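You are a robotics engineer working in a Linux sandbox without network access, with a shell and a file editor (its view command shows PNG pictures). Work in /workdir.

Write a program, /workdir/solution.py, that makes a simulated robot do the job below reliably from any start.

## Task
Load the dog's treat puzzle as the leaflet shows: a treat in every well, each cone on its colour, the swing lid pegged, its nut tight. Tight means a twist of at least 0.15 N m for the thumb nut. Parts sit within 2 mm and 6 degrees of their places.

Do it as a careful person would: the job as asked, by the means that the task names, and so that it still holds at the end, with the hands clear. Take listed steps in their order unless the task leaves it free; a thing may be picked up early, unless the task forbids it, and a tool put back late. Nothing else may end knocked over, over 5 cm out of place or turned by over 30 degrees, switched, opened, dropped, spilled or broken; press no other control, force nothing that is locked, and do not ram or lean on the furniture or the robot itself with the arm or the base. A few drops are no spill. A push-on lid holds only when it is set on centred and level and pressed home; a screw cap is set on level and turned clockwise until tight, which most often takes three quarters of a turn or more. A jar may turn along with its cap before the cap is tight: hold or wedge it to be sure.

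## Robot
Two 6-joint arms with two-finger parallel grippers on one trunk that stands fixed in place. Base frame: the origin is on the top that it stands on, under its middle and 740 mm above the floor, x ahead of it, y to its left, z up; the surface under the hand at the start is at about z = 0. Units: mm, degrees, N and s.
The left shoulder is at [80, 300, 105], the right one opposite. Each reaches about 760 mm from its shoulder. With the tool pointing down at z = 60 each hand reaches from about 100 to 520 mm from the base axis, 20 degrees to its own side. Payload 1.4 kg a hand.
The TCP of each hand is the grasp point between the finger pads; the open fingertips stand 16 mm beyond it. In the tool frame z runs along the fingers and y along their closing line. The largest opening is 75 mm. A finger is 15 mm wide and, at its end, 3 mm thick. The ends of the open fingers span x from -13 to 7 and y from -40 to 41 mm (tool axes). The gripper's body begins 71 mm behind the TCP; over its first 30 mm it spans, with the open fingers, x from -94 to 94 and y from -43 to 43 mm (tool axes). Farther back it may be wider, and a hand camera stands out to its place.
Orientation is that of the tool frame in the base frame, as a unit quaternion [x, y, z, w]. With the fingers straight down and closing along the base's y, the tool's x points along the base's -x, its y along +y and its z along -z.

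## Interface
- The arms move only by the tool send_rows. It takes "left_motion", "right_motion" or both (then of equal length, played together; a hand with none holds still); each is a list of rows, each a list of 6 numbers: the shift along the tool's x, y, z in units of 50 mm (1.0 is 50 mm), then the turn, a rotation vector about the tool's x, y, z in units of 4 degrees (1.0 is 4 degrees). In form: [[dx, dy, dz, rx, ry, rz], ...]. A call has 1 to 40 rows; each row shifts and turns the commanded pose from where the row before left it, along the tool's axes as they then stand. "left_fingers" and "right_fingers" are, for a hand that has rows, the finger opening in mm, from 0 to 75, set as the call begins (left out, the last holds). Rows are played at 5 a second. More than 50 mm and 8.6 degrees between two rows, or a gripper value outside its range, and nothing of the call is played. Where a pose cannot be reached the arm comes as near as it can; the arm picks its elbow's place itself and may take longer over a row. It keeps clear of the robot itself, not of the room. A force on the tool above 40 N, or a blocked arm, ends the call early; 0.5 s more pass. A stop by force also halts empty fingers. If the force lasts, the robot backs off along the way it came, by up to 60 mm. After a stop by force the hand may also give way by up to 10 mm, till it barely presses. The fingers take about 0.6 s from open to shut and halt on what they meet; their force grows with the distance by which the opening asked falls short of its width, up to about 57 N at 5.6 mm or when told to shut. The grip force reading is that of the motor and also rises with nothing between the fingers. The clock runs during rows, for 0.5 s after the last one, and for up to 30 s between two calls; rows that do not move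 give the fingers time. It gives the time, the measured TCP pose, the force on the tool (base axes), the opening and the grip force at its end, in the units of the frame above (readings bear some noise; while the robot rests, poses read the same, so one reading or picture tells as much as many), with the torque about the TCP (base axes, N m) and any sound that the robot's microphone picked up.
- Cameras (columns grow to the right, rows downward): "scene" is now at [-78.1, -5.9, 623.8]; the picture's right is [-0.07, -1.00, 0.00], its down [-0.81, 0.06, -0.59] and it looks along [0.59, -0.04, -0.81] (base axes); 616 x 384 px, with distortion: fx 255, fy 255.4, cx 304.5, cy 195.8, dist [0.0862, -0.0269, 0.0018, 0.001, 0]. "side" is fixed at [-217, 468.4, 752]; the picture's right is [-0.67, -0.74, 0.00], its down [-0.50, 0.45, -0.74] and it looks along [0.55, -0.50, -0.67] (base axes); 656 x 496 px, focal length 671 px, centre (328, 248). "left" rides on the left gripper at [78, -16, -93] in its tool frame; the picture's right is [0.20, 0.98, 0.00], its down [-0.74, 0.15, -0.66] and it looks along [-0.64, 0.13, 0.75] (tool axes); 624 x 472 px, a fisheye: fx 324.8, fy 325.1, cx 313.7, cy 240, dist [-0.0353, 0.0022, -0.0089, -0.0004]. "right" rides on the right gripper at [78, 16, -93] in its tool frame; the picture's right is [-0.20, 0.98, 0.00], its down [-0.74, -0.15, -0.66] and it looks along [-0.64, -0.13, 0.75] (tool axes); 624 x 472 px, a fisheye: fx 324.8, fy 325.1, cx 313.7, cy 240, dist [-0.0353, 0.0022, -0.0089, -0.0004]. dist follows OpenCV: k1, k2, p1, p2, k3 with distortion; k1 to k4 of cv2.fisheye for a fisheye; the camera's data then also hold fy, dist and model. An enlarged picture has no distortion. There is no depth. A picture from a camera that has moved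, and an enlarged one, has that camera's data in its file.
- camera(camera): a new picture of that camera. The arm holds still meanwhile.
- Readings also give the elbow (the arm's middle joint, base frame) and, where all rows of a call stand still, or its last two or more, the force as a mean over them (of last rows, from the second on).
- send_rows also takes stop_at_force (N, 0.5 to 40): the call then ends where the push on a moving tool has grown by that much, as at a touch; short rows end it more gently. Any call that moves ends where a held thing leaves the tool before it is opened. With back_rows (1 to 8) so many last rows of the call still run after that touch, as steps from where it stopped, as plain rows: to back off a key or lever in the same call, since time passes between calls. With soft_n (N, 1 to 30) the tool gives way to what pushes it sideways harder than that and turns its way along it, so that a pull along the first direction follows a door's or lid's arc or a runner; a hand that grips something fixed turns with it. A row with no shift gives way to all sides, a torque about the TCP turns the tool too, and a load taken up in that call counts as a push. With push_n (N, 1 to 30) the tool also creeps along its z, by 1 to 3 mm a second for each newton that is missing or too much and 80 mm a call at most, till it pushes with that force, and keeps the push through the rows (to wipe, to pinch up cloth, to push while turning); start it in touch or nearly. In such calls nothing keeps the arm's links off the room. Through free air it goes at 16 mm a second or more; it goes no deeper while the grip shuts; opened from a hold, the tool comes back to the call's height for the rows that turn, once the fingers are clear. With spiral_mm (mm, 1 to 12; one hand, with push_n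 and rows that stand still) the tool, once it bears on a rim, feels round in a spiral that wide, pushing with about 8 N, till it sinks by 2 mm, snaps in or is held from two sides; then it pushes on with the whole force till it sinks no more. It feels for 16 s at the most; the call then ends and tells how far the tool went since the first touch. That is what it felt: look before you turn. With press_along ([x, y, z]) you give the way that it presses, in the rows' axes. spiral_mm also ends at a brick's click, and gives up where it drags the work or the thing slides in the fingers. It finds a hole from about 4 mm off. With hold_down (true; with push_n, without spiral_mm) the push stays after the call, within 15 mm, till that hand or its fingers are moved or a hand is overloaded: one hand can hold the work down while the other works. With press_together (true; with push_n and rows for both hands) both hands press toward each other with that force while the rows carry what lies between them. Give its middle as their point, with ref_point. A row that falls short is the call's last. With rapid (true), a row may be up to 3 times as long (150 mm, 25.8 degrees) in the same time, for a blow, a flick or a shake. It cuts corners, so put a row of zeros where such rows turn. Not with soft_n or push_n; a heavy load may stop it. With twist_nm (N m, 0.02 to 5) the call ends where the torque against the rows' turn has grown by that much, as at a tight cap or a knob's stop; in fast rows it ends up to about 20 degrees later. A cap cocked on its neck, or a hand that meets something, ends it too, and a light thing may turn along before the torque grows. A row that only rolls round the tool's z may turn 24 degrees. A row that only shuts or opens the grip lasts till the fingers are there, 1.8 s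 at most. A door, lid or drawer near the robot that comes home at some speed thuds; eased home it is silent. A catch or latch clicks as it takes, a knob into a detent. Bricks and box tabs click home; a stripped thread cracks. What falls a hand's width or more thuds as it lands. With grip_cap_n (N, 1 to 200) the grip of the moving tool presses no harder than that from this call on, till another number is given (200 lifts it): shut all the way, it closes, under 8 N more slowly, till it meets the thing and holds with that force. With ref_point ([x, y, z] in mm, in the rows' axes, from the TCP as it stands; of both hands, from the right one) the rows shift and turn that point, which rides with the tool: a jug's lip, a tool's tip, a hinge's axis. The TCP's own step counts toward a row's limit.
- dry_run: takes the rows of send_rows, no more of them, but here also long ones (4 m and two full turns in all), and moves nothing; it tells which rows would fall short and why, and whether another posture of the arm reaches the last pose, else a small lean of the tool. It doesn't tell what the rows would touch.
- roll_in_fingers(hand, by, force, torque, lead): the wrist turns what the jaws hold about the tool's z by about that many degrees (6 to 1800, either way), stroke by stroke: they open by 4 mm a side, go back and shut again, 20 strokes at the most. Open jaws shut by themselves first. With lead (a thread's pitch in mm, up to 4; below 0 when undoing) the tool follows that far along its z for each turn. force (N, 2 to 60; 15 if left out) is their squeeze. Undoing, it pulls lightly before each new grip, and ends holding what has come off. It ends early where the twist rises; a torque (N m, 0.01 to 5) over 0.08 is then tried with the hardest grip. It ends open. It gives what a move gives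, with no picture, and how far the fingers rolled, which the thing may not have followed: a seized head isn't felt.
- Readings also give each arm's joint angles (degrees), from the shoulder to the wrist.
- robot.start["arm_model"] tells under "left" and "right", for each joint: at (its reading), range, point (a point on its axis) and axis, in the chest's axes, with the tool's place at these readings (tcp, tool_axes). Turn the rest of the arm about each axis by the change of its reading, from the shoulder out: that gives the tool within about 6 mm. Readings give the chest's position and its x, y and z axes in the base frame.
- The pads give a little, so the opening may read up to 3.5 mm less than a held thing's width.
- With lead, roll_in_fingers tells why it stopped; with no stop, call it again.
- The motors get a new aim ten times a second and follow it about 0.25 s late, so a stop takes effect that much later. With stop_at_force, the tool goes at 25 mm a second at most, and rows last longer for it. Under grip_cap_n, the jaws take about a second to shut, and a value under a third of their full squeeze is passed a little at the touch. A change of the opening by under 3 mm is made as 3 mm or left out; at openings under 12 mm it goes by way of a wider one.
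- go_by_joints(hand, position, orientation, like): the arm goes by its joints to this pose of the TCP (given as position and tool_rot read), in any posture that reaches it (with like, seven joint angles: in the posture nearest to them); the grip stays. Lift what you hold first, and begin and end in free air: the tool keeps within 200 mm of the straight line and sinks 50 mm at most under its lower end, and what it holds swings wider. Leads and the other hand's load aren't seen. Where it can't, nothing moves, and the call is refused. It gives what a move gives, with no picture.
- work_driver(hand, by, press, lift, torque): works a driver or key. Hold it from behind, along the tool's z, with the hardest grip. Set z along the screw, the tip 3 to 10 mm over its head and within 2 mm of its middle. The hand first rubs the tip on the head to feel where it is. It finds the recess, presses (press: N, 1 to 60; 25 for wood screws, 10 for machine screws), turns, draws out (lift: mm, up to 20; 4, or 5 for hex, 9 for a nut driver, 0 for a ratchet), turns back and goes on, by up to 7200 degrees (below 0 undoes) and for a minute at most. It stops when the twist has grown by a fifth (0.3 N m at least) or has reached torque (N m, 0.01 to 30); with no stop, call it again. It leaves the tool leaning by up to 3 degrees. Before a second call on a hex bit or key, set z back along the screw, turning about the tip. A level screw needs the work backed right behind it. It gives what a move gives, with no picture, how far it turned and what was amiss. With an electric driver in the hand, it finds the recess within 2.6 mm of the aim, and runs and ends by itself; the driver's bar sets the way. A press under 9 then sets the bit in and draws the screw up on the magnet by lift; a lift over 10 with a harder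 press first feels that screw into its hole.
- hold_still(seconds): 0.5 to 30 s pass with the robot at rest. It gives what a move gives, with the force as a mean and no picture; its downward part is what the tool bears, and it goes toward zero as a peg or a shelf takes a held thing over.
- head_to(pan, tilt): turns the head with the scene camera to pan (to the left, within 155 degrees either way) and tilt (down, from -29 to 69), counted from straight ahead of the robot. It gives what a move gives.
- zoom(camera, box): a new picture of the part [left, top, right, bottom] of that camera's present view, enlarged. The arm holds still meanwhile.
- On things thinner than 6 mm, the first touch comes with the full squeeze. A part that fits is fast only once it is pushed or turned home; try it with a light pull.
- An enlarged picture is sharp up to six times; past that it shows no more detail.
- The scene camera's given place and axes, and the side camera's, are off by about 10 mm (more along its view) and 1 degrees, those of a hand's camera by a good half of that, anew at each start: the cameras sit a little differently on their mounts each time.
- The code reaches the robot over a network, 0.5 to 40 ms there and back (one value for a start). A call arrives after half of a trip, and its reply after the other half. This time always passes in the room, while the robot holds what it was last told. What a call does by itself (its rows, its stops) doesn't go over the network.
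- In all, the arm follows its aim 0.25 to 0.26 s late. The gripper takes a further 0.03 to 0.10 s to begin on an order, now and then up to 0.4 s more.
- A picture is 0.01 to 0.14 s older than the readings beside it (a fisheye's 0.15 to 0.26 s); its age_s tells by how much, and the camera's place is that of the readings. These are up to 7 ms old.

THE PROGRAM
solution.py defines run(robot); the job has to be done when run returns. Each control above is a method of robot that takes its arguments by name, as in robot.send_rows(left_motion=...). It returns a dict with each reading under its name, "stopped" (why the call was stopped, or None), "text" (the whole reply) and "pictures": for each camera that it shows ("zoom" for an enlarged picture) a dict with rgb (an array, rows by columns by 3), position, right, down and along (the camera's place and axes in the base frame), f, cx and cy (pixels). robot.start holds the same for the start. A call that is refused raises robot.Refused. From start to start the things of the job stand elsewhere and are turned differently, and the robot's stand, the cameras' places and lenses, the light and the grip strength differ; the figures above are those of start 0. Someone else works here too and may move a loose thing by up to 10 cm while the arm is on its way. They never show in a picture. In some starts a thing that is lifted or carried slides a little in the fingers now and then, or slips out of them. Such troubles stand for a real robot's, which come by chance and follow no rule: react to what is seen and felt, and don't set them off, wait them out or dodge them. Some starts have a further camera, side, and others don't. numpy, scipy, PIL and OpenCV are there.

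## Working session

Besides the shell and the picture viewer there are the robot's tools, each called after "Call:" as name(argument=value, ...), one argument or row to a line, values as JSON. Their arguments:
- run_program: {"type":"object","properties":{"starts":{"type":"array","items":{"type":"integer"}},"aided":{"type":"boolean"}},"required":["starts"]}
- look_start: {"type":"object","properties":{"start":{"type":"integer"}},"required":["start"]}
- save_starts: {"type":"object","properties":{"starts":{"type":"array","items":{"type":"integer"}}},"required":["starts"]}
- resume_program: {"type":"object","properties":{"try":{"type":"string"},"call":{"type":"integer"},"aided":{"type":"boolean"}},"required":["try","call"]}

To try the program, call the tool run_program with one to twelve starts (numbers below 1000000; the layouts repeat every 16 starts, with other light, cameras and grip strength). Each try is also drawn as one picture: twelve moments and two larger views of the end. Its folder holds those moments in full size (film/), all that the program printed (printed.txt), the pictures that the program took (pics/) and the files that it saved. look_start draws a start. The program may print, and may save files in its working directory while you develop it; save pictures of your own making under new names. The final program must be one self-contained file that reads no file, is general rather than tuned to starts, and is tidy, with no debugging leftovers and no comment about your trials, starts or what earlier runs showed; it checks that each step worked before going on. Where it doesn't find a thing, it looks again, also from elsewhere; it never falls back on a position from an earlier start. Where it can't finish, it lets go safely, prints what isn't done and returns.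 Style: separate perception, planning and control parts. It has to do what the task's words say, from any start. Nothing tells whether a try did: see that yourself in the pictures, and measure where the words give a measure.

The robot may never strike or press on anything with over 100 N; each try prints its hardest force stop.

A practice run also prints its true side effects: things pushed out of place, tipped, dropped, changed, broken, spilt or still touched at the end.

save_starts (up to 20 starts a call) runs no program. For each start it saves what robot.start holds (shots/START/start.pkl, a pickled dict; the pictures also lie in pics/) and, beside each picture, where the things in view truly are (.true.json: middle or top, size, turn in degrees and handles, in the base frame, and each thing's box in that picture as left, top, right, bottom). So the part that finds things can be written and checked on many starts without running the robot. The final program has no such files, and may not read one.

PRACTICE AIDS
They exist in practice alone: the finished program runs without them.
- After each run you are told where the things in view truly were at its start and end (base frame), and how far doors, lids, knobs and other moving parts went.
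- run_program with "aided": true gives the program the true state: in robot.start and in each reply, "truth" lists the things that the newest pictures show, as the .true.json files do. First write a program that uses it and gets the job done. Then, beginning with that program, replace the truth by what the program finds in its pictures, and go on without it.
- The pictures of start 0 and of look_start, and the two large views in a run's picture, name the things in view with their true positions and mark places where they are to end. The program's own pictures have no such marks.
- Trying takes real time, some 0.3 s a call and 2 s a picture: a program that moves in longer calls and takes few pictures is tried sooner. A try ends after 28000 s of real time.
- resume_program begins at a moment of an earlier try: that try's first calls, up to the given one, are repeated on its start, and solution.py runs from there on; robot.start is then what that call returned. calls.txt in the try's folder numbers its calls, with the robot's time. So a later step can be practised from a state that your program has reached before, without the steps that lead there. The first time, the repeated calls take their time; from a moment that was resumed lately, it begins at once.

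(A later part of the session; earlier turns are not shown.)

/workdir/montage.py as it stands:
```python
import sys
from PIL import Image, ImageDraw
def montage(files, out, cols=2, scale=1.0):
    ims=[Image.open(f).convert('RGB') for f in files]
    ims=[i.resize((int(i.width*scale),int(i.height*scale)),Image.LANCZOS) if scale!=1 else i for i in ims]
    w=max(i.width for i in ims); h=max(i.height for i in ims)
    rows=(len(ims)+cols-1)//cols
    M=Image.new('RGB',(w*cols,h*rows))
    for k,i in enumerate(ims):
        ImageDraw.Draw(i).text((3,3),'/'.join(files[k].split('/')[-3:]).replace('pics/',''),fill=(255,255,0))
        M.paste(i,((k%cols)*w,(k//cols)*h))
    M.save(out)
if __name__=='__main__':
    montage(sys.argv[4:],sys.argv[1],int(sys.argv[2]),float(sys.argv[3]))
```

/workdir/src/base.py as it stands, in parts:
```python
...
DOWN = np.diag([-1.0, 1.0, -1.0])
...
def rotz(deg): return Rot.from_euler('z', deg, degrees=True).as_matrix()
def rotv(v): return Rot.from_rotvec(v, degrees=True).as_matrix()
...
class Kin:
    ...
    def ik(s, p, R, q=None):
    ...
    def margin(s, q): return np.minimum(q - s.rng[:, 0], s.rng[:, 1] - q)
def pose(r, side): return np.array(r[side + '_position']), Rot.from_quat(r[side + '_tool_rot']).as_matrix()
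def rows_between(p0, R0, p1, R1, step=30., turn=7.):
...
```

Call:
run_program(
  starts=[0],
)

```text
start 0: the program ran to its end; ended at 30 s after 39 calls; force stops 0; side effects: none; picture: runs/004_start0/film.png
truly, at the start (base frame, mm): puzzle board middle [373.0, -61.0, 33.0], turned 75.0 degrees; round dog treat middle [276.0, 318.0, 12.0], turned -85.0 degrees; round dog treat middle [176.0, 90.0, 8.0], turned 75.0 degrees; round dog treat middle [258.0, 191.0, 12.0], turned 173.0 degrees; round dog treat middle [347.0, 158.0, 12.0], turned -3.0 degrees; round dog treat middle [353.0, 327.0, 12.0], turned 6.0 degrees; red hiding cone middle [412.0, 329.0, 24.0], turned -85.0 degrees; yellow hiding cone middle [367.0, 262.0, 24.0], turned -87.0 degrees; green hiding cone middle [444.0, 267.0, 24.0], turned -180.0 degrees; swing lid middle [404.0, -368.0, 10.0], turned -96.0 degrees; spacer ring middle [343.0, -281.0, 9.0], turned -96.0 degrees; locking peg middle [297.0, -377.0, 25.0], turned -96.0 degrees; locking peg middle [290.0, -438.0, 25.0], turned -96.0 degrees; thumb nut middle [263.0, -272.0, 15.0], turned 110.0 degrees; treat puzzle parts tray middle [357.0, 244.0, 6.0], turned -85.0 degrees; treat puzzle parts tray middle [344.0, -362.0, 9.0], turned -96.0 degrees
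truly, at the end (base frame, mm): puzzle board middle [373.0, -61.0, 33.0], turned 75.0 degrees; round dog treat middle [276.0, 318.0, 12.0], turned -85.0 degrees; round dog treat middle [176.0, 90.0, 8.0], turned 75.0 degrees; round dog treat middle [258.0, 191.0, 12.0], turned 173.0 degrees; round dog treat middle [347.0, 158.0, 12.0], turned -3.0 degrees; round dog treat middle [353.0, 327.0, 12.0], turned 6.0 degrees; red hiding cone middle [412.0, 329.0, 24.0], turned -85.0 degrees; yellow hiding cone middle [367.0, 262.0, 24.0], turned -87.0 degrees; green hiding cone middle [444.0, 267.0, 24.0], turned -180.0 degrees; swing lid middle [404.0, -368.0, 10.0], turned -96.0 degrees; spacer ring middle [343.0, -281.0, 9.0], turned -96.0 degrees; locking peg middle [297.0, -377.0, 25.0], turned -96.0 degrees; locking peg middle [290.0, -438.0, 25.0], turned -96.0 degrees; thumb nut middle [263.0, -272.0, 15.0], turned 110.0 degrees; treat puzzle parts tray middle [357.0, 244.0, 6.0], turned -85.0 degrees; treat puzzle leaflet middle [607.0, -76.0, 133.0], turned -88.0 degrees
])) F [3.9, 2.5, 0.1] q [35.2 42.8 49.2 81.7 90.   0.3] None []
[0, 2, 0] t 16.1 p [412.4 -50.8 107.7] fk-p [-0.05 -0.27 -0.02] err (array([22.4, 13.2, -2.3]), array([ 4.01, -5.47, -0.27])) F [3.7, 3.9, 1.3] q [35.2 43.  48.5 81.7 90.   0.5] None []
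[0, -2, 0] t 16.8 p [410.1 -50.5 106.1] fk-p [ 0.6  -0.55 -0.03] err (array([20.1, 15.5, -3.9]), array([ 3.8 , -5.18, -0.02])) F [7.1, 5.2, 1.4] q [35.3 43.  48.9 81.7 89.9  0.4] None []
[0, -2, 0] t 17.6 p [409.9 -52.8 104.1] fk-p [0.28 0.01 0.09] err (array([19.9, 15.2, -5.9]), array([ 3.44, -4.8 , -0.05])) F [0.9, -0.2, -0.6] q [35.2 43.1 49.2 81.8 90.   0.3] None []
[0, -2, 0] t 18.3 p [408.9 -55.1 103.9] fk-p [ 0.61 -0.26  0.04] err (array([18.9, 14.9, -6.1]), array([ 3.12, -4.55, -0.05])) F [-0.5, -0.3, -1.3] q [35.  42.8 49.8 81.8 90.   0. ] None []
[0, 0, -2] t 19.0 p [406.7 -56.3 102.9] fk-p [-0.22  0.36 -0.27] err (array([16.7, 13.7, -5.1]), array([ 2.9 , -4.25,  0.06])) F [-7.0, -4.7, -4.6] q [35.2 42.6 50.5 81.9 90.1  0.1] None []
[0, 0, -2] t 19.7 p [405.6 -56.9 101.3] fk-p [ 0.01 -0.2  -0.24] err (array([15.6, 13.1, -4.7]), array([ 2.62, -3.74,  0.06])) F [3.1, 1.8, 0.2] q [35.1 42.6 50.9 81.9 90.   0.1] None []
[0, 0, -2] t 20.5 p [404.5 -58.7  99.5] fk-p [ 0.15 -0.06 -0.38] err (array([14.5, 11.3, -4.5]), array([ 2.37, -3.34, -0.05])) F [1.7, 1.2, 0.5] q [35.  42.6 51.4 81.9 90.   0. ] None []
[0, 0, 2] t 21.2 p [404.8 -58.3 100.5] fk-p [ 0.43 -0.06  0.09] err (array([14.8, 11.7, -5.5]), array([ 2.55, -3.52, -0.05])) F [-2.2, -0.9, -2.4] q [35.  42.5 51.2 81.9 90.   0. ] None []
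[0, 0, 2] t 21.9 p [406.8 -57.  103.1] fk-p [ 0.13 -0.17 -0.16] err (array([16.8, 13. , -4.9]), array([ 2.87, -4.14, -0.05])) F [-1.6, -1.1, -1.8] q [35.  42.5 50.6 81.9 90.   0. ] None []
[0, 0, 2] t 22.6 p [408.2 -55.9 105.3] fk-p [ 0.47 -0.05  0.28] err (array([18.2, 14.1, -4.7]), array([ 3.26, -4.62, -0.05])) F [-2.1, -1.2, -2.0] q [35.  42.4 50.1 81.8 90.   0. ] None []
c t 23.4 p [392.5 -67.2  85.2] fk-p [ 0.03 -0.05 -0.09] err (array([ 2.5,  2.8, -4.8]), array([ 0.07, -0.22,  0.02])) F [5.8, 4.6, 1.3] q [35.  42.4 55.5 81.9 90.   0. ] None []
d t 25.9 p [389.  -68.7  87.9] fk-p [0.15 0.5  0.2 ] err (array([-1. ,  1.3, -2.1]), array([-0.27,  0.31,  0.2 ])) F [8.1, 4.5, 2.1] q [29.8 35.2 66.8 78.3 90.1 59.5] None []
e t 30.3 p [360.  -70.6  88.2] fk-p [0.04 0.31 0.41] err (array([ 0. , -0.6, -1.8]), array([-0.2 ,  0.47, -0.18])) F [4.1, 3.2, 0.9] q [ 43.   29.5  75.6  75.4  89.9 -56.8] None []
every row is in reach
```

```bash
cd /workdir; head -40 runs/004_start0/printed.txt | cut -c1-230; ls runs/004_start0/pics | grep png | tr '\n' ' '
```

```text
zero t 1.2 p [ 399.1 -296.1  121.6] fk-p [ 0.17 -0.08 -0.61] err (array([0. , 0.3, 0. ]), array([ 0.  , -0.  ,  0.11])) F [-0.1, -0.4, -0.4] q [ 0.4 25.6 74.1 80.9 89.6  0.4] None []
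zero t 2.3 p [ 399.1 -296.1  121.6] fk-p [ 0.17 -0.08 -0.61] err (array([0. , 0.3, 0. ]), array([ 0.  , -0.  ,  0.11])) F [-0.3, 0.2, 0.3] q [ 0.4 25.6 74.1 80.9 89.6  0.4] None []
time_s: 2.3
left_position: [397.2, 295.9, 104.9]
left_tool_rot: [0.001, 1.0, -0.004, -0.011]
left_ft_force: [-0.4, 0.2, 0.1]
left_mean force: [0.11, -0.04, 0.03]
left_moment: [0.0, -0.02, -0.02]
left_gripper_width: 74.9
left_grasp_force: 0.1
left_joint angles: [0.4, 25.6, 0.0, 78.0, 77.6, 89.5, 0.4]
left_elbow: [194.0, 299.2, 342.9]
right_position: [399.1, -296.1, 121.6]
right_tool_rot: [-0.001, 1.0, 0.003, -0.005]
right_ft_force: [-0.3, 0.2, 0.3]
right_mean force: [-0.03, -0.27, 0.02]
right_moment: [0.02, -0.03, 0.01]
right_gripper_width: 74.9
right_grasp_force: 0.2
right_joint angles: [0.4, 25.6, 0.0, 74.1, 80.9, 89.6, 0.4]
right_elbow: [193.9, -298.9, 343.0]
right joints allow a turn about the tool's z of: [120.0, -120.0]
chest position: [0.1, -0.0, 104.9]
chest axes: [[1.0, 0.0, 0.0], [0.0, 1.0, 0.0], [0.0, 0.0, 1.0]]
head pan, tilt: [-4.2, 53.9]
a t 4.0 p [ 329.3 -150.8  127.9] fk-p [-0.09  0.37  0.22] err (array([-0.7, -0.8, -2.1]), array([-0.12,  0.44, -0.34])) F [2.4, 0.8, 1.4] q [29.1 18.  83.  79.4 89.9 -0.6] None []
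zero t 5.2 p [ 328.9 -150.4  127.8] fk-p [ 0.34 -0.01 -0.19] err (array([-1.1, -0.4, -2.2]), array([-0.12,  0.44, -0.34])) F [1.2, 0.4, -0.8] q [29.1 18.1 83.  79.4 89.9 -0.6] None []
still t 6.7 p [ 328.9 -150.4  127.9] fk-p [ 0.34 -0.01 -0.29] err (array([-1.1, -0.4, -2.1]), array([-0.12,  0.44, -0.34])) F [0.7, 0.1, 0.1] q [29.1 18.1 83.  79.4 89.9 -0.6] None []
b t 8.0 p [405.5 -61.4 106.2] fk-p [ 0.32 -0.31  0.25] err (array([15.5,  8.6, -3.8]), array([ 2.87, -4.14, -0.16])) F [-6.3, -4.8, -3.7] q [34.6 41.5 51.5 82.  90.  -0.2] None []
[1, 0, 0] t 8.8 p [409.4 -58.  109.1] fk-p [-0.05 -0.28 -0.35] err (array([18.4, 12. , -0.9]), array([ 3.51, -5.02, -0.16])) F [-2.3, -1.9, -2.2] q [34.7 41.9 50.2 81.9 90.  -0.1] None []
[1, 0, 0] t 9.5 p [409.7 -57.6 108.3] fk-p [ 0.28 -0.25  0.11] err (array([17.7, 12.4, -1.7]), array([ 3.47, -4.91, -0.16])) F [-3.7, -2.0, -2.5] q [34.7 42.  50.1 81.8 90.  -0.1] None []
[1, 0, 0] t 10.2 p [411.2 -57.4 107.6] fk-p [ 0.37 -0.35 -0.43] err (array([18.2, 12.6, -2.4]), array([ 3.54, -5.13, -0.16])) F [-4.9, -3.5, -2.9] q [34.6 42.4 49.7 81.8 90.  -0.2] None []
[1, 0, 0] t 11.0 p [413.6 -56.  107.6] fk-p [ 0.26 -0.16  0.21] err (array([19.6, 14. , -2.4]), array([ 3.75, -5.43, -0.16])) F [-1.5, -1.2, -2.3] q [34.6 42.7 49.  81.7 90.  -0.2] None []
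[-1, 0, 0] t 11.7 p [413.4 -55.9 107.7] fk-p [0.03 0.35 0.11] err (array([20.4, 14.1, -2.3]), array([ 3.75, -5.43, -0.16])) F [-2.6, -2.1, -2.6] q [34.7 42.7 49.  81.7 90.  -0.2] None []
[-1, 0, 0] t 12.4 p [412.8 -55.4 107.5] fk-p [ 0.59 -0.08 -0.4 ] err (array([20.8, 14.6, -2.5]), array([ 3.72, -5.32, -0.16])) F [-0.8, 0.2, -0.9] q [34.7 42.8 49.  81.7 90.  -0.1] None []
[-1, 0, 0] t 13.1 p [412.8 -55.4 107.4] fk-p [ 0.59 -0.08 -0.3 ] err (array([21.8, 14.6, -2.6]), array([ 3.72, -5.32, -0.16])) F [-0.6, 0.1, -1.6] q [34.7 42.8 49.  81.7 90.  -0.1] None []
[-1, 0, 0] t 13.8 p [410.3 -56.  105.1] fk-p [ 0.62 -0.2  -0.37] err (array([20.3, 14. , -4.9]), array([ 3.26, -4.62, -0.16])) F [1.3, 0.2, -1.5] q [34.8 42.8 49.6 81.8 90.   0. ] None []
[0, 2, 0] t 14.6 p [409.8 -54.7 105.2] fk-p [ 0.17 -0.15  0.24] err (array([19.8, 13.3, -4.8]), array([ 3.33, -4.84, -0.16])) F [4.5, 2.2, 0.9] q [35.  42.7 49.6 81.8 90.   0.2] None []
[0, 2, 0] t 15.3 p [410.2 -53.  106.6] fk-p [ 0.32  0.46 -0.31] err (array([20.2, 13. , -3.4]), array([ 3.65, -5.1 , -0.16])) F [3.9, 2.5, 0.1] q [35.2 42.8 49.2 81.7 90.   0.3] None []
[0, 2, 0] t 16.1 p [412.4 -50.8 107.7] fk-p [-0.05 -0.27 -0.02] err (array([22.4, 13.2, -2.3]), array([ 4.01, -5.47, -0.27])) F [3.7, 3.9, 1.3] q [35.2 43.  48.5 81.7 90.   0.5] None []
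000_left.png 000_right.png 000_scene.png 000_side.png 001_zoom.png 009_right.png 010_zoom.png 035_right.png 038_right.png 039_zoom.png 041_right.png 042_zoom.png 043_zoom.png 
```

View /workdir/runs/004_start0/film.png

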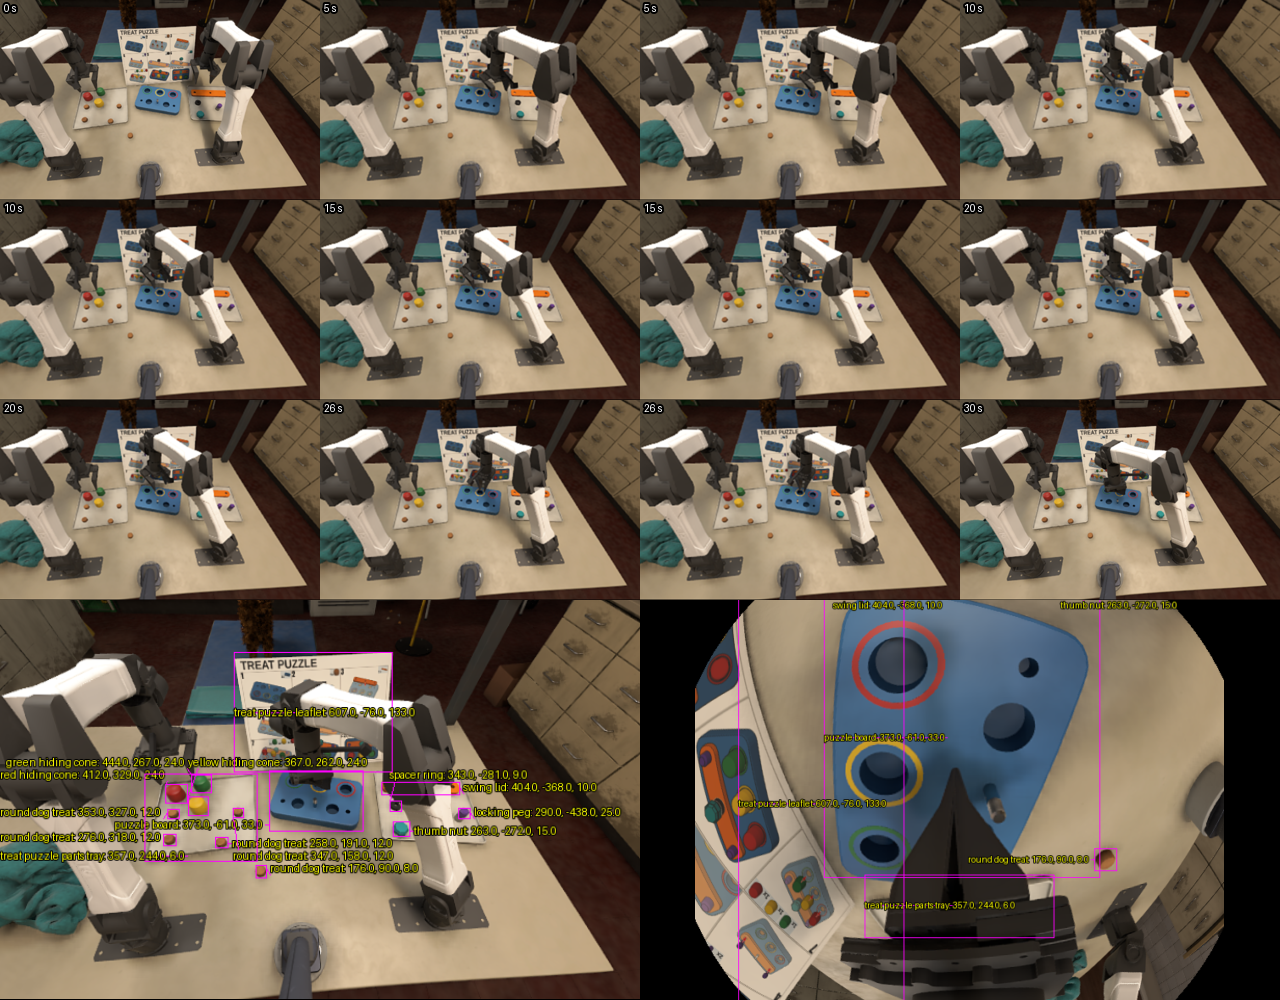

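```bash
cd /workdir; python3 montage.py tmp/m.png 3 1 runs/004_start0/pics/{001_zoom,010_zoom,039_zoom,042_zoom,043_zoom,038_right}.png
```

```text
(no output)
```

View /workdir/tmp/m.png

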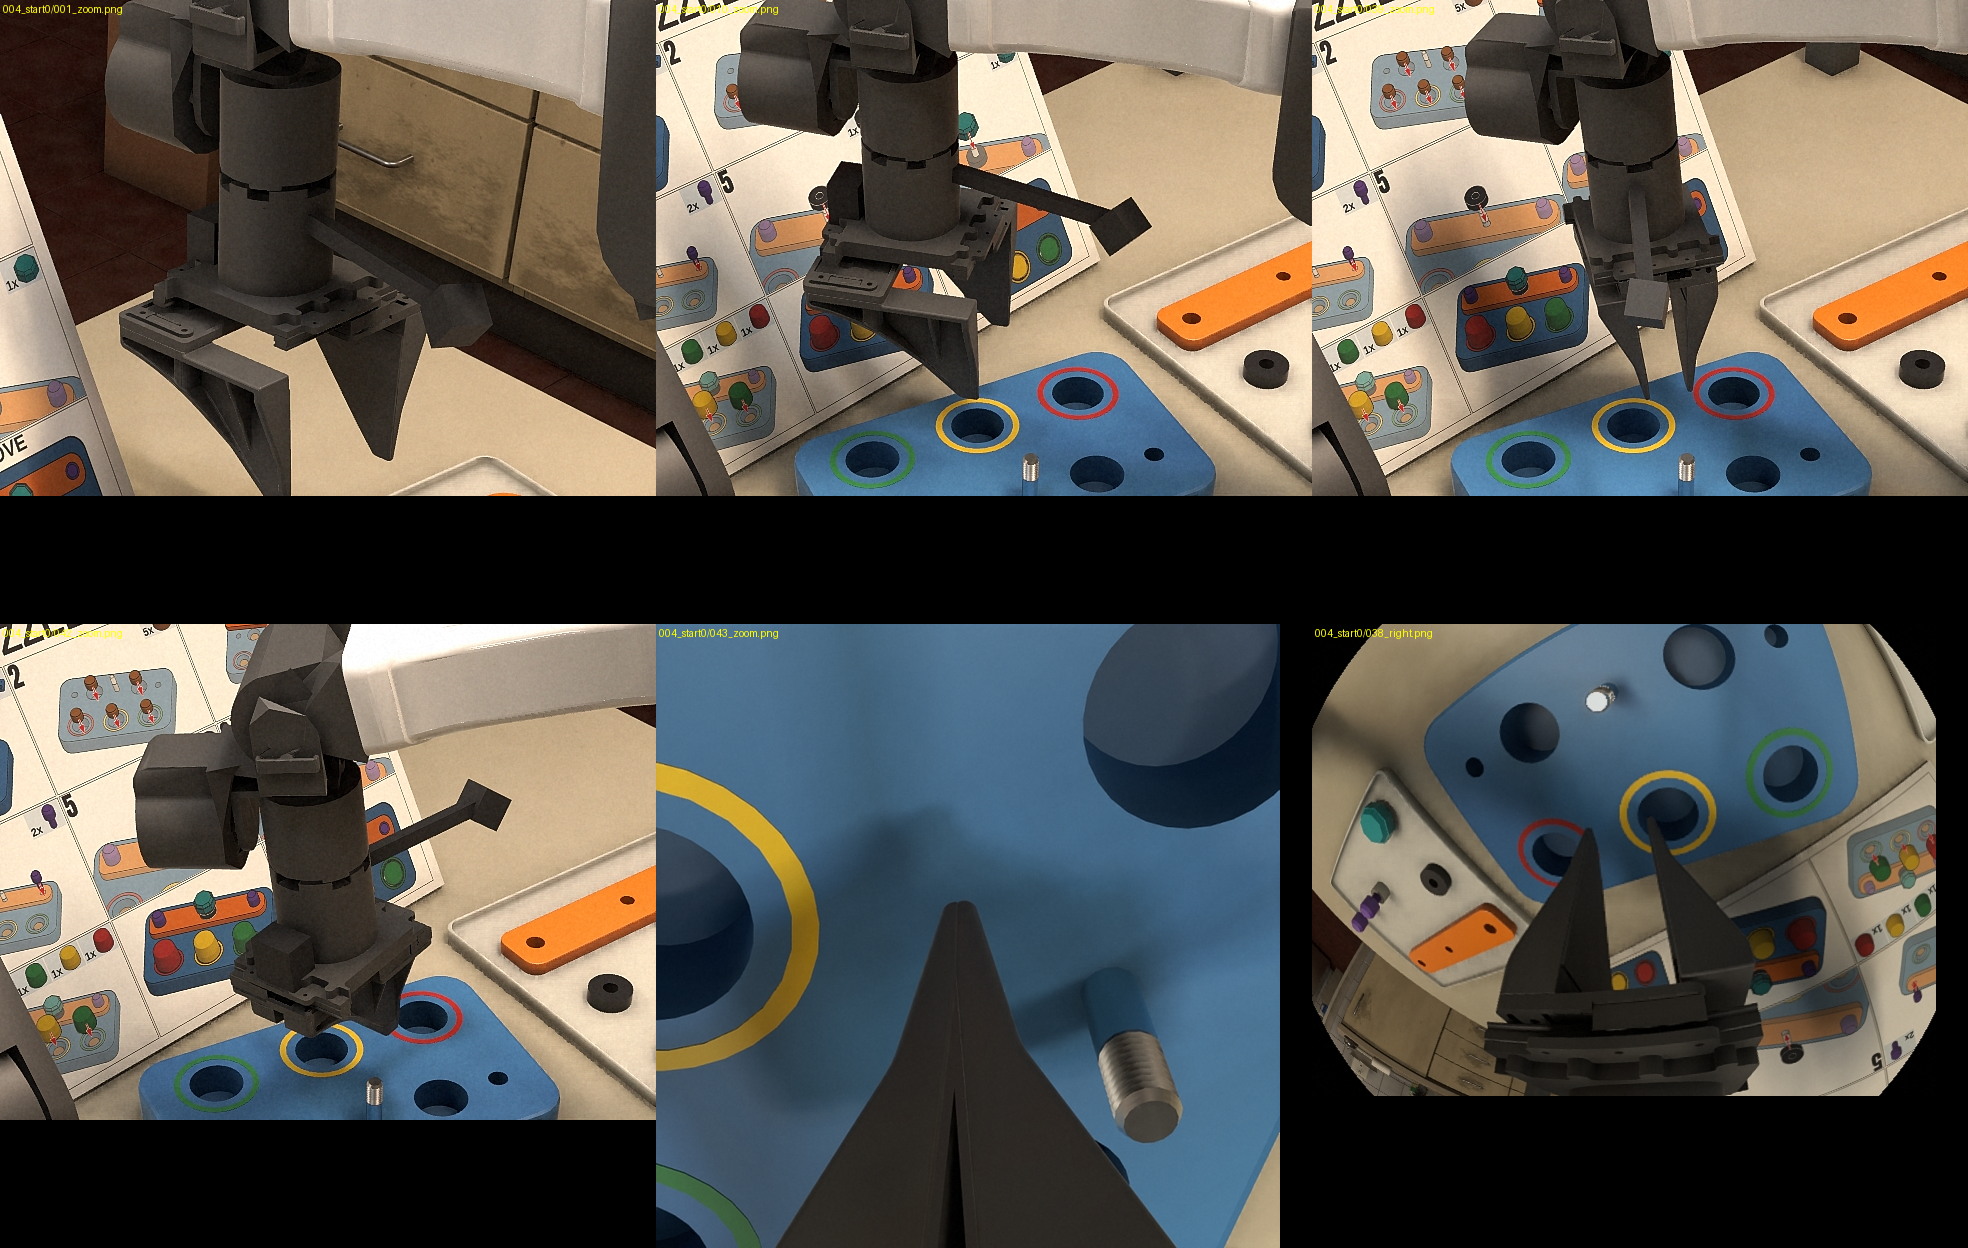

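```bash
cd /workdir; cat > src/cam.py <<'EOF'
class View:
    """One picture with its lens; rays and points are in the camera's own frame."""
    def __init__(s, pic):
        s.rgb = np.asarray(pic['rgb'])
        s.f = np.array([pic['f'], pic.get('fy', pic['f'])], float)
        s.c = np.array([pic['cx'], pic['cy']], float)
        s.model = pic.get('model'); s.dist = np.array(pic.get('dist', []), float)
        s.R = Rot.from_matrix(np.array([pic['right'], pic['down'], pic['along']], float).T).as_matrix()
        s.p = np.array(pic['position'], float)
    def project(s, P):
        P = np.asarray(P, float)
        if s.model == 'fisheye':
            r = np.maximum(np.hypot(P[..., 0], P[..., 1]), 1e-9)
            t = np.arctan2(r, P[..., 2]); t2 = np.minimum(t, 1.45) ** 2; k = s.dist
            xy = P[..., :2] * (t * (1 + t2 * (k[0] + t2 * (k[1] + t2 * (k[2] + t2 * k[3])))) / r)[..., None]
        else:
            xy = P[..., :2] / np.maximum(P[..., 2:], 1e-6)
            if s.model == 'radial':
                k1, k2, p1, p2, k3 = s.dist; x, y = xy[..., 0], xy[..., 1]; r2 = np.minimum(x * x + y * y, 3.0)
                g = 1 + r2 * (k1 + r2 * (k2 + r2 * k3))
                xy = np.stack([x * g + 2 * p1 * x * y + p2 * (r2 + 2 * x * x), y * g + p1 * (r2 + 2 * y * y) + 2 * p2 * x * y], -1)
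        return xy * s.f + s.c - PIX
    def rays(s, uv):
        xy = (np.asarray(uv, float) + PIX - s.c) / s.f
        if s.model == 'fisheye':
            td = np.maximum(np.linalg.norm(xy, axis=-1), 1e-9); t = td.copy(); k = s.dist
            for _ in range(12):
                t2 = np.minimum(t, 1.45) ** 2
                t = td / (1 + t2 * (k[0] + t2 * (k[1] + t2 * (k[2] + t2 * k[3]))))
            return np.concatenate([xy * (np.sin(t) / td)[..., None], np.cos(t)[..., None]], -1)
        d = np.concatenate([xy, np.ones(xy.shape[:-1] + (1,))], -1)
        if s.model == 'radial':
            for _ in range(12):
                d[..., :2] += 0.8 * (np.asarray(uv, float) - s.project(d)) / s.f
        return d / np.linalg.norm(d, axis=-1, keepdims=True)
    def pix(s, W): return s.project((np.asarray(W, float) - s.p) @ s.R)
    def on_plane(s, uv, z):
        d = s.rays(uv) @ s.R.T
        return s.p + d * ((z - s.p[2]) / d[..., 2])[..., None]
PIX = 0.5
import json
from PIL import Image
def load(path):
    d = json.load(open(path + '.json')); d['rgb'] = np.array(Image.open(path + '.png').convert('RGB')); return View(d)
EOF
cat > tmp/rect.py <<'EOF'
exec(open('src/base.py').read()); exec(open('src/cam.py').read())
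outs=[]
for f in ('runs/002_start0/pics/006_zoom','runs/002_start0/pics/008_zoom'):
    v=load(f)
    S=2.5
    X,Y=np.meshgrid(np.arange(-140,140,1/S),np.arange(95,-95,-1/S))
    W=np.stack([X,Y,0*X+30],-1)@rotz(75).T+[373,-61,0]
    uv=v.pix(W).astype(np.float32)
    im=cv2.remap(v.rgb,uv[...,0],uv[...,1],cv2.INTER_LINEAR)
    for x in range(-120,121,20): cv2.line(im,(int((x+140)*S),0),(int((x+140)*S),1000),(255,255,255) if x else (255,0,0),1)
    for y in range(-80,81,20): cv2.line(im,(0,int((95-y)*S)),(1000,int((95-y)*S)),(255,255,255) if y else (255,0,0),1)
    outs.append(im)
Image.fromarray(np.hstack(outs)).save('tmp/m.png')
EOF
python3 tmp/rect.py; cat runs/004_start0/pics/043_zoom.json; cat runs/004_start0/pics/041_right.json
```

```text
{"position": [358.6, -149.1, 182.3], "right": [-0.9994, 0.035, 0.0093], "down": [0.0327, 0.7583, 0.651], "along": [0.0158, 0.6509, -0.7589], "f": 1192.8, "cx": 327.0, "cy": 431.4, "age_s": 0.201}{"position": [358.5, -148.6, 182.2], "right": [-0.9994, 0.0338, 0.0085], "down": [0.0312, 0.7574, 0.6522], "along": [0.0156, 0.652, -0.758], "f": 324.8, "cx": 313.7, "cy": 240.0, "fy": 325.1, "dist": [-0.0353, 0.0022, -0.0089, -0.0004], "model": "fisheye", "age_s": 0.184}
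```

View /workdir/tmp/m.png

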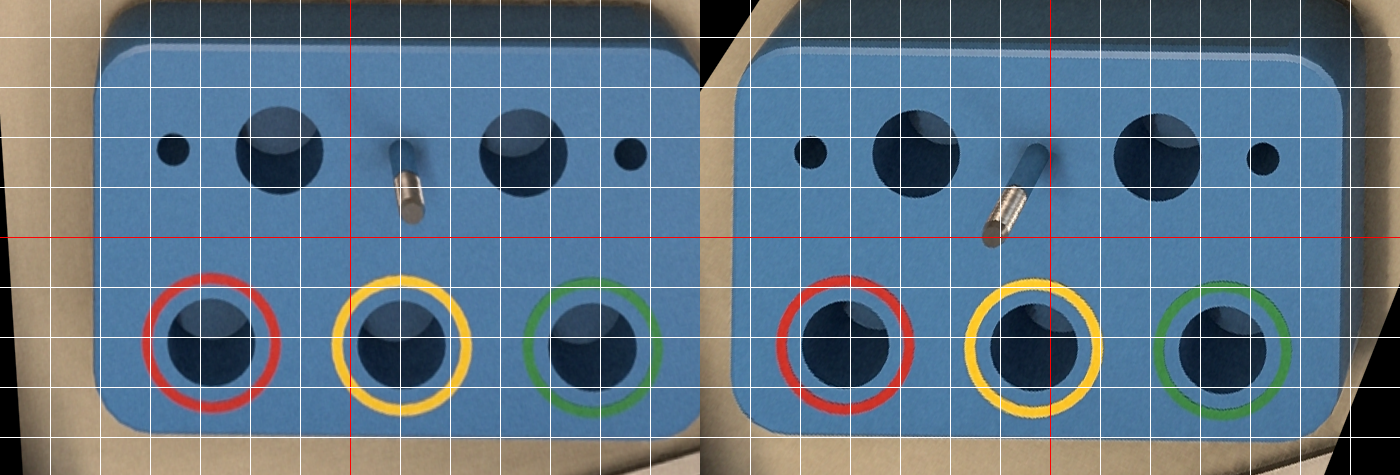

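```bash
cd /workdir; cat > exp/e2.py <<'EOF'
def run(robot):
    st=robot.start; log=[]
    B=[t for t in st['truth'] if t['name']=='puzzle board'][0]; c=np.array(B['centre'][:2])
    rng=np.random.default_rng(1)
    for side in ('right','left'):
        K=Kin(st,side); pc,Rc=pose(st,side); home=(pc.copy(),Rc.copy())
        def go(p,R,tag,pic=True,**kw):
            nonlocal pc,Rc
            r=robot.send_rows(**{side+'_motion':rows_between(pc,Rc,np.array(p,float),R)+[[0]*6]*2},**kw); pc,Rc=np.array(p,float),R
            e=dict(tag=tag,side=side,pc=pc.copy(),Rc=Rc.copy(),r={k:v for k,v in r.items() if k not in('pictures','text','truth')})
            if pic:
                e['pic']=robot.camera(camera=side)['pictures'][side]
                e['pic']={k:v for k,v in e['pic'].items() if k!='rgb'}
            log.append(e)
        def az(p): return np.degrees(np.arctan2(p[1]-K.pt[0][1],p[0]-K.pt[0][0]))
        n=0
        while n<16:
            p=np.r_[c+rng.uniform(-70,70,2),rng.uniform(92,130)]
            R=rotz(az(p))@rotv([rng.uniform(-8,8),-rng.uniform(0,15),0])@rotz(rng.uniform(-90,90))@DOWN
            q,e=K.ik(p,R)
            if e>1 or K.margin(q).min()<9: continue
            go(p,R,'pose'); n+=1
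        p=np.r_[c,95]; R=rotz(az(p))@DOWN
        go(p,R,'base')
        if side=='right':
            for d in [[1,0,0]]*4+[[-1,0,0]]*4+[[0,1,0]]*4+[[0,-1,0]]*4+[[0,0,-2]]*3+[[0,0,2]]*3:
                go(pc+rotz(az(p))@d,Rc,'step'+str(d))
        go(np.r_[home[0][:2],110],DOWN,'home',pic=False)
    pickle.dump((log,{k:v for k,v in st.items() if k!='pictures'}),open('log.pkl','wb'))
EOF
cat src/base.py exp/e2.py > solution.py
```

```text
(no output)
```

Call:
run_program(
  starts=[11,4,27],
  aided=true,
)

```text
start 11: the program ran to its end; ended at 122 s after 114 calls; force stops 0; side effects: none; picture: runs/005_start11/film.png
truly, at the start (base frame, mm): puzzle board middle [271.0, -5.0, 33.0], turned 78.0 degrees; round dog treat middle [300.0, 221.0, 12.0], turned 151.0 degrees; round dog treat middle [141.0, 333.0, 8.0], turned -135.0 degrees; round dog treat middle [113.0, 205.0, 8.0], turned -94.0 degrees; round dog treat middle [448.0, 394.0, 12.0], turned 53.0 degrees; round dog treat middle [349.0, 228.0, 12.0], turned 81.0 degrees; red hiding cone middle [364.0, 394.0, 24.0], turned 30.0 degrees; yellow hiding cone middle [412.0, 285.0, 24.0], turned -90.0 degrees; green hiding cone middle [440.0, 225.0, 24.0], turned -80.0 degrees; swing lid middle [412.0, -314.0, 10.0], turned -93.0 degrees; spacer ring middle [347.0, -230.0, 9.0], turned -93.0 degrees; locking peg middle [306.0, -328.0, 25.0], turned -93.0 degrees; locking peg middle [302.0, -390.0, 25.0], turned -93.0 degrees; thumb nut middle [183.0, -248.0, 11.0], turned -168.0 degrees; treat puzzle parts tray middle [350.0, 285.0, 6.0], turned -90.0 degrees; treat puzzle parts tray middle [352.0, -311.0, 9.0], turned -93.0 degrees
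truly, at the end (base frame, mm): puzzle board middle [271.0, -5.0, 33.0], turned 78.0 degrees; round dog treat middle [300.0, 221.0, 12.0], turned 151.0 degrees; round dog treat middle [141.0, 333.0, 8.0], turned -135.0 degrees; round dog treat middle [113.0, 205.0, 8.0], turned -94.0 degrees; round dog treat middle [448.0, 394.0, 12.0], turned 53.0 degrees; round dog treat middle [349.0, 228.0, 12.0], turned 81.0 degrees; red hiding cone middle [364.0, 394.0, 24.0], turned 30.0 degrees; yellow hiding cone middle [412.0, 285.0, 24.0], turned -90.0 degrees; green hiding cone middle [440.0, 225.0, 24.0], turned -80.0 degrees; swing lid middle [412.0, -314.0, 10.0], turned -93.0 degrees; spacer ring middle [347.0, -230.0, 9.0], turned -93.0 degrees; locking peg middle [306.0, -328.0, 25.0], turned -93.0 degrees; locking peg middle [302.0, -390.0, 25.0], turned -93.0 degrees; thumb nut middle [183.0, -248.0, 11.0], turned -168.0 degrees; treat puzzle parts tray middle [350.0, 285.0, 6.0], turned -90.0 degrees; treat puzzle parts tray middle [352.0, -311.0, 9.0], turned -93.0 degrees

start 4: the program ran to its end; ended at 126 s after 114 calls; force stops 0; side effects: none; picture: runs/005_start4/film.png
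truly, at the start (base frame, mm): puzzle board middle [295.0, -14.0, 33.0], turned 70.0 degrees; round dog treat middle [356.0, 380.0, 12.0], turned -156.0 degrees; round dog treat middle [109.0, 181.0, 8.0], turned -32.0 degrees; round dog treat middle [214.0, 352.0, 8.0], turned -99.0 degrees; round dog treat middle [397.0, 179.0, 12.0], turned 108.0 degrees; round dog treat middle [358.0, 283.0, 12.0], turned -87.0 degrees; red hiding cone middle [449.0, 394.0, 25.0], turned 92.0 degrees; yellow hiding cone middle [428.0, 272.0, 24.0], turned 57.0 degrees; green hiding cone middle [293.0, 195.0, 24.0], turned 27.0 degrees; swing lid middle [399.0, -316.0, 10.0], turned -94.0 degrees; spacer ring middle [334.0, -232.0, 9.0], turned -94.0 degrees; locking peg middle [293.0, -330.0, 25.0], turned -94.0 degrees; locking peg middle [289.0, -392.0, 25.0], turned -94.0 degrees; thumb nut middle [194.0, -296.0, 11.0], turned -65.0 degrees; treat puzzle parts tray middle [350.0, 285.0, 6.0], turned -90.0 degrees; treat puzzle parts tray middle [339.0, -313.0, 9.0], turned -94.0 degrees
truly, at the end (base frame, mm): puzzle board middle [295.0, -14.0, 33.0], turned 70.0 degrees; round dog treat middle [356.0, 380.0, 12.0], turned -156.0 degrees; round dog treat middle [109.0, 181.0, 8.0], turned -32.0 degrees; round dog treat middle [214.0, 352.0, 8.0], turned -99.0 degrees; round dog treat middle [397.0, 179.0, 12.0], turned 108.0 degrees; round dog treat middle [358.0, 283.0, 12.0], turned -87.0 degrees; red hiding cone middle [449.0, 394.0, 25.0], turned 92.0 degrees; yellow hiding cone middle [428.0, 272.0, 24.0], turned 57.0 degrees; green hiding cone middle [293.0, 195.0, 24.0], turned 27.0 degrees; swing lid middle [399.0, -316.0, 10.0], turned -94.0 degrees; spacer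 ring middle [334.0, -232.0, 9.0], turned -94.0 degrees; locking peg middle [293.0, -330.0, 25.0], turned -94.0 degrees; locking peg middle [289.0, -392.0, 25.0], turned -94.0 degrees; thumb nut middle [194.0, -296.0, 11.0], turned -65.0 degrees; treat puzzle parts tray middle [350.0, 285.0, 6.0], turned -90.0 degrees; treat puzzle parts tray middle [339.0, -313.0, 9.0], turned -94.0 degrees

start 27: the program ran to its end; ended at 120 s after 114 calls; force stops 0; side effects: none; picture: runs/005_start27/film.png
truly, at the start (base frame, mm): puzzle board middle [271.0, -5.0, 33.0], turned 78.0 degrees; round dog treat middle [300.0, 221.0, 12.0], turned 151.0 degrees; round dog treat middle [141.0, 333.0, 8.0], turned -135.0 degrees; round dog treat middle [113.0, 205.0, 8.0], turned -94.0 degrees; round dog treat middle [448.0, 394.0, 12.0], turned 53.0 degrees; round dog treat middle [349.0, 228.0, 12.0], turned 81.0 degrees; red hiding cone middle [364.0, 394.0, 24.0], turned 30.0 degrees; yellow hiding cone middle [412.0, 285.0, 24.0], turned -90.0 degrees; green hiding cone middle [440.0, 225.0, 24.0], turned -80.0 degrees; swing lid middle [412.0, -314.0, 10.0], turned -93.0 degrees; spacer ring middle [347.0, -230.0, 9.0], turned -93.0 degrees; locking peg middle [306.0, -328.0, 25.0], turned -93.0 degrees; locking peg middle [302.0, -390.0, 25.0], turned -93.0 degrees; thumb nut middle [183.0, -248.0, 11.0], turned -168.0 degrees; treat puzzle parts tray middle [350.0, 285.0, 6.0], turned -90.0 degrees; treat puzzle parts tray middle [352.0, -311.0, 9.0], turned -93.0 degrees
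truly, at the end (base frame, mm): puzzle board middle [271.0, -5.0, 33.0], turned 78.0 degrees; round dog treat middle [300.0, 221.0, 12.0], turned 151.0 degrees; round dog treat middle [141.0, 333.0, 8.0], turned -135.0 degrees; round dog treat middle [113.0, 205.0, 8.0], turned -94.0 degrees; round dog treat middle [448.0, 394.0, 12.0], turned 53.0 degrees; round dog treat middle [349.0, 228.0, 12.0], turned 81.0 degrees; red hiding cone middle [364.0, 394.0, 24.0], turned 30.0 degrees; yellow hiding cone middle [412.0, 285.0, 24.0], turned -90.0 degrees; green hiding cone middle [440.0, 225.0, 24.0], turned -80.0 degrees; swing lid middle [412.0, -314.0, 10.0], turned -93.0 degrees; spacer ring middle [347.0, -230.0, 9.0], turned -93.0 degrees; locking peg middle [306.0, -328.0, 25.0], turned -93.0 degrees; locking peg middle [302.0, -390.0, 25.0], turned -93.0 degrees; thumb nut middle [183.0, -248.0, 11.0], turned -168.0 degrees; treat puzzle parts tray middle [352.0, -311.0, 9.0], turned -93.0 degrees; treat puzzle parts tray middle [350.0, 285.0, 6.0], turned -90.0 degrees
```

```bash
cd /workdir; ls runs; ls runs/005*
```

```text
002_start0
003_start1
004_start0
005_start11
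005_start27
005_start4
runs/005_start11:
calls.txt
film
film.png
log.pkl
pics
printed.txt
solution.py

runs/005_start27:
calls.txt
film
film.png
log.pkl
pics
printed.txt
solution.py

runs/005_start4:
calls.txt
film
film.png
log.pkl
pics
printed.txt
solution.py
```

```bash
cd /workdir; cat > tmp/cols.py <<'EOF'
exec(open('src/base.py').read()); exec(open('src/cam.py').read())
import glob,collections
import matplotlib
EOF
python3 tmp/cols.py; cat > tmp/cols.py <<'EOF'
exec(open('src/base.py').read()); exec(open('src/cam.py').read())
# colour of each thing: pixel in the middle of its true box, for every start and camera
import glob,collections
D=collections.defaultdict(list)
for s in range(16):
  for c in ('scene','left','right'):
    v=load(f'shots/{s}/pics/000_{c}'); im=cv2.GaussianBlur(v.rgb,(3,3),0)
    for t in json.load(open(f'shots/{s}/pics/000_{c}.true.json'))['things']:
        if 'box' not in t or 'leaflet' in t['name']: continue
        b=t['box']; u,w=(b[0]+b[2])//2,(b[1]+b[3])//2
        if 'lid' in t['name']: u+= (b[2]-b[0])//8
        if not(5<u<v.rgb.shape[1]-5 and 5<w<v.rgb.shape[0]-5) or min(b)<0 or b[2]>v.rgb.shape[1]: continue
        px=im[w,u]; h=cv2.cvtColor(np.float32(px[None,None]/255),cv2.COLOR_RGB2HSV)[0,0]
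        D[t['name']].append(h)
for k,v in D.items():
    v=np.array(v); v[:,0]=np.where(v[:,0]>330,v[:,0]-360,v[:,0])
    print(k,len(v),'H',np.percentile(v[:,0],[5,15,50,85,95]),'S',np.percentile(v[:,1],[5,15,50,85,95]),'V',np.percentile(v[:,2],[5,50,95]))
EOF
python3 tmp/cols.py; python3 montage.py tmp/m.png 3 0.8 $(ls runs/005_start11/pics/*right.png | sed -n '2p;5p') $(ls runs/005_start4/pics/*left.png | sed -n '2p;5p') $(ls runs/005_start27/pics/*right.png | sed -n '3p;6p')
```

```text
puzzle board 16 H [150.   206.8  209.68 211.67 213.59] S [0.06 0.17 0.46 0.51 0.52] V [0.54 0.63 0.75]
round dog treat 106 H [24.41 24.95 26.16 27.55 28.22] S [0.53 0.54 0.59 0.61 0.63] V [0.41 0.58 0.73]
red hiding cone 31 H [1.76 2.68 3.58 4.9  5.57] S [0.51 0.53 0.57 0.67 0.74] V [0.46 0.67 0.86]
yellow hiding cone 32 H [40.75 41.44 43.66 46.73 49.16] S [0.6  0.63 0.68 0.73 0.76] V [0.54 0.75 0.99]
green hiding cone 30 H [116.51 117.8  125.88 130.1  130.91] S [0.32 0.34 0.38 0.43 0.45] V [0.32 0.5  0.69]
swing lid 32 H [22.33 23.2  24.4  25.6  26.07] S [0.72 0.76 0.86 0.89 0.89] V [0.59 0.74 0.99]
spacer ring 28 H [ 5.25 15.25 30.   47.96 57.  ] S [0.03 0.04 0.1  0.14 0.19] V [0.12 0.3  0.53]
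locking peg 42 H [264.24 266.4  270.77 279.92 281.65] S [0.39 0.45 0.49 0.5  0.51] V [0.29 0.44 0.58]
thumb nut 16 H [175.54 176.91 180.   182.13 182.58] S [0.46 0.5  0.6  0.66 0.7 ] V [0.33 0.55 0.68]
treat puzzle parts tray 30 H [27.33 29.47 34.58 41.13 48.  ] S [0.06 0.09 0.16 0.22 0.25] V [0.51 0.68 0.87]Traceback (most recent call last):
  File "/workdir/tmp/cols.py", line 3, in <module>
    import matplotlib
ModuleNotFoundError: No module named 'matplotlib'
```

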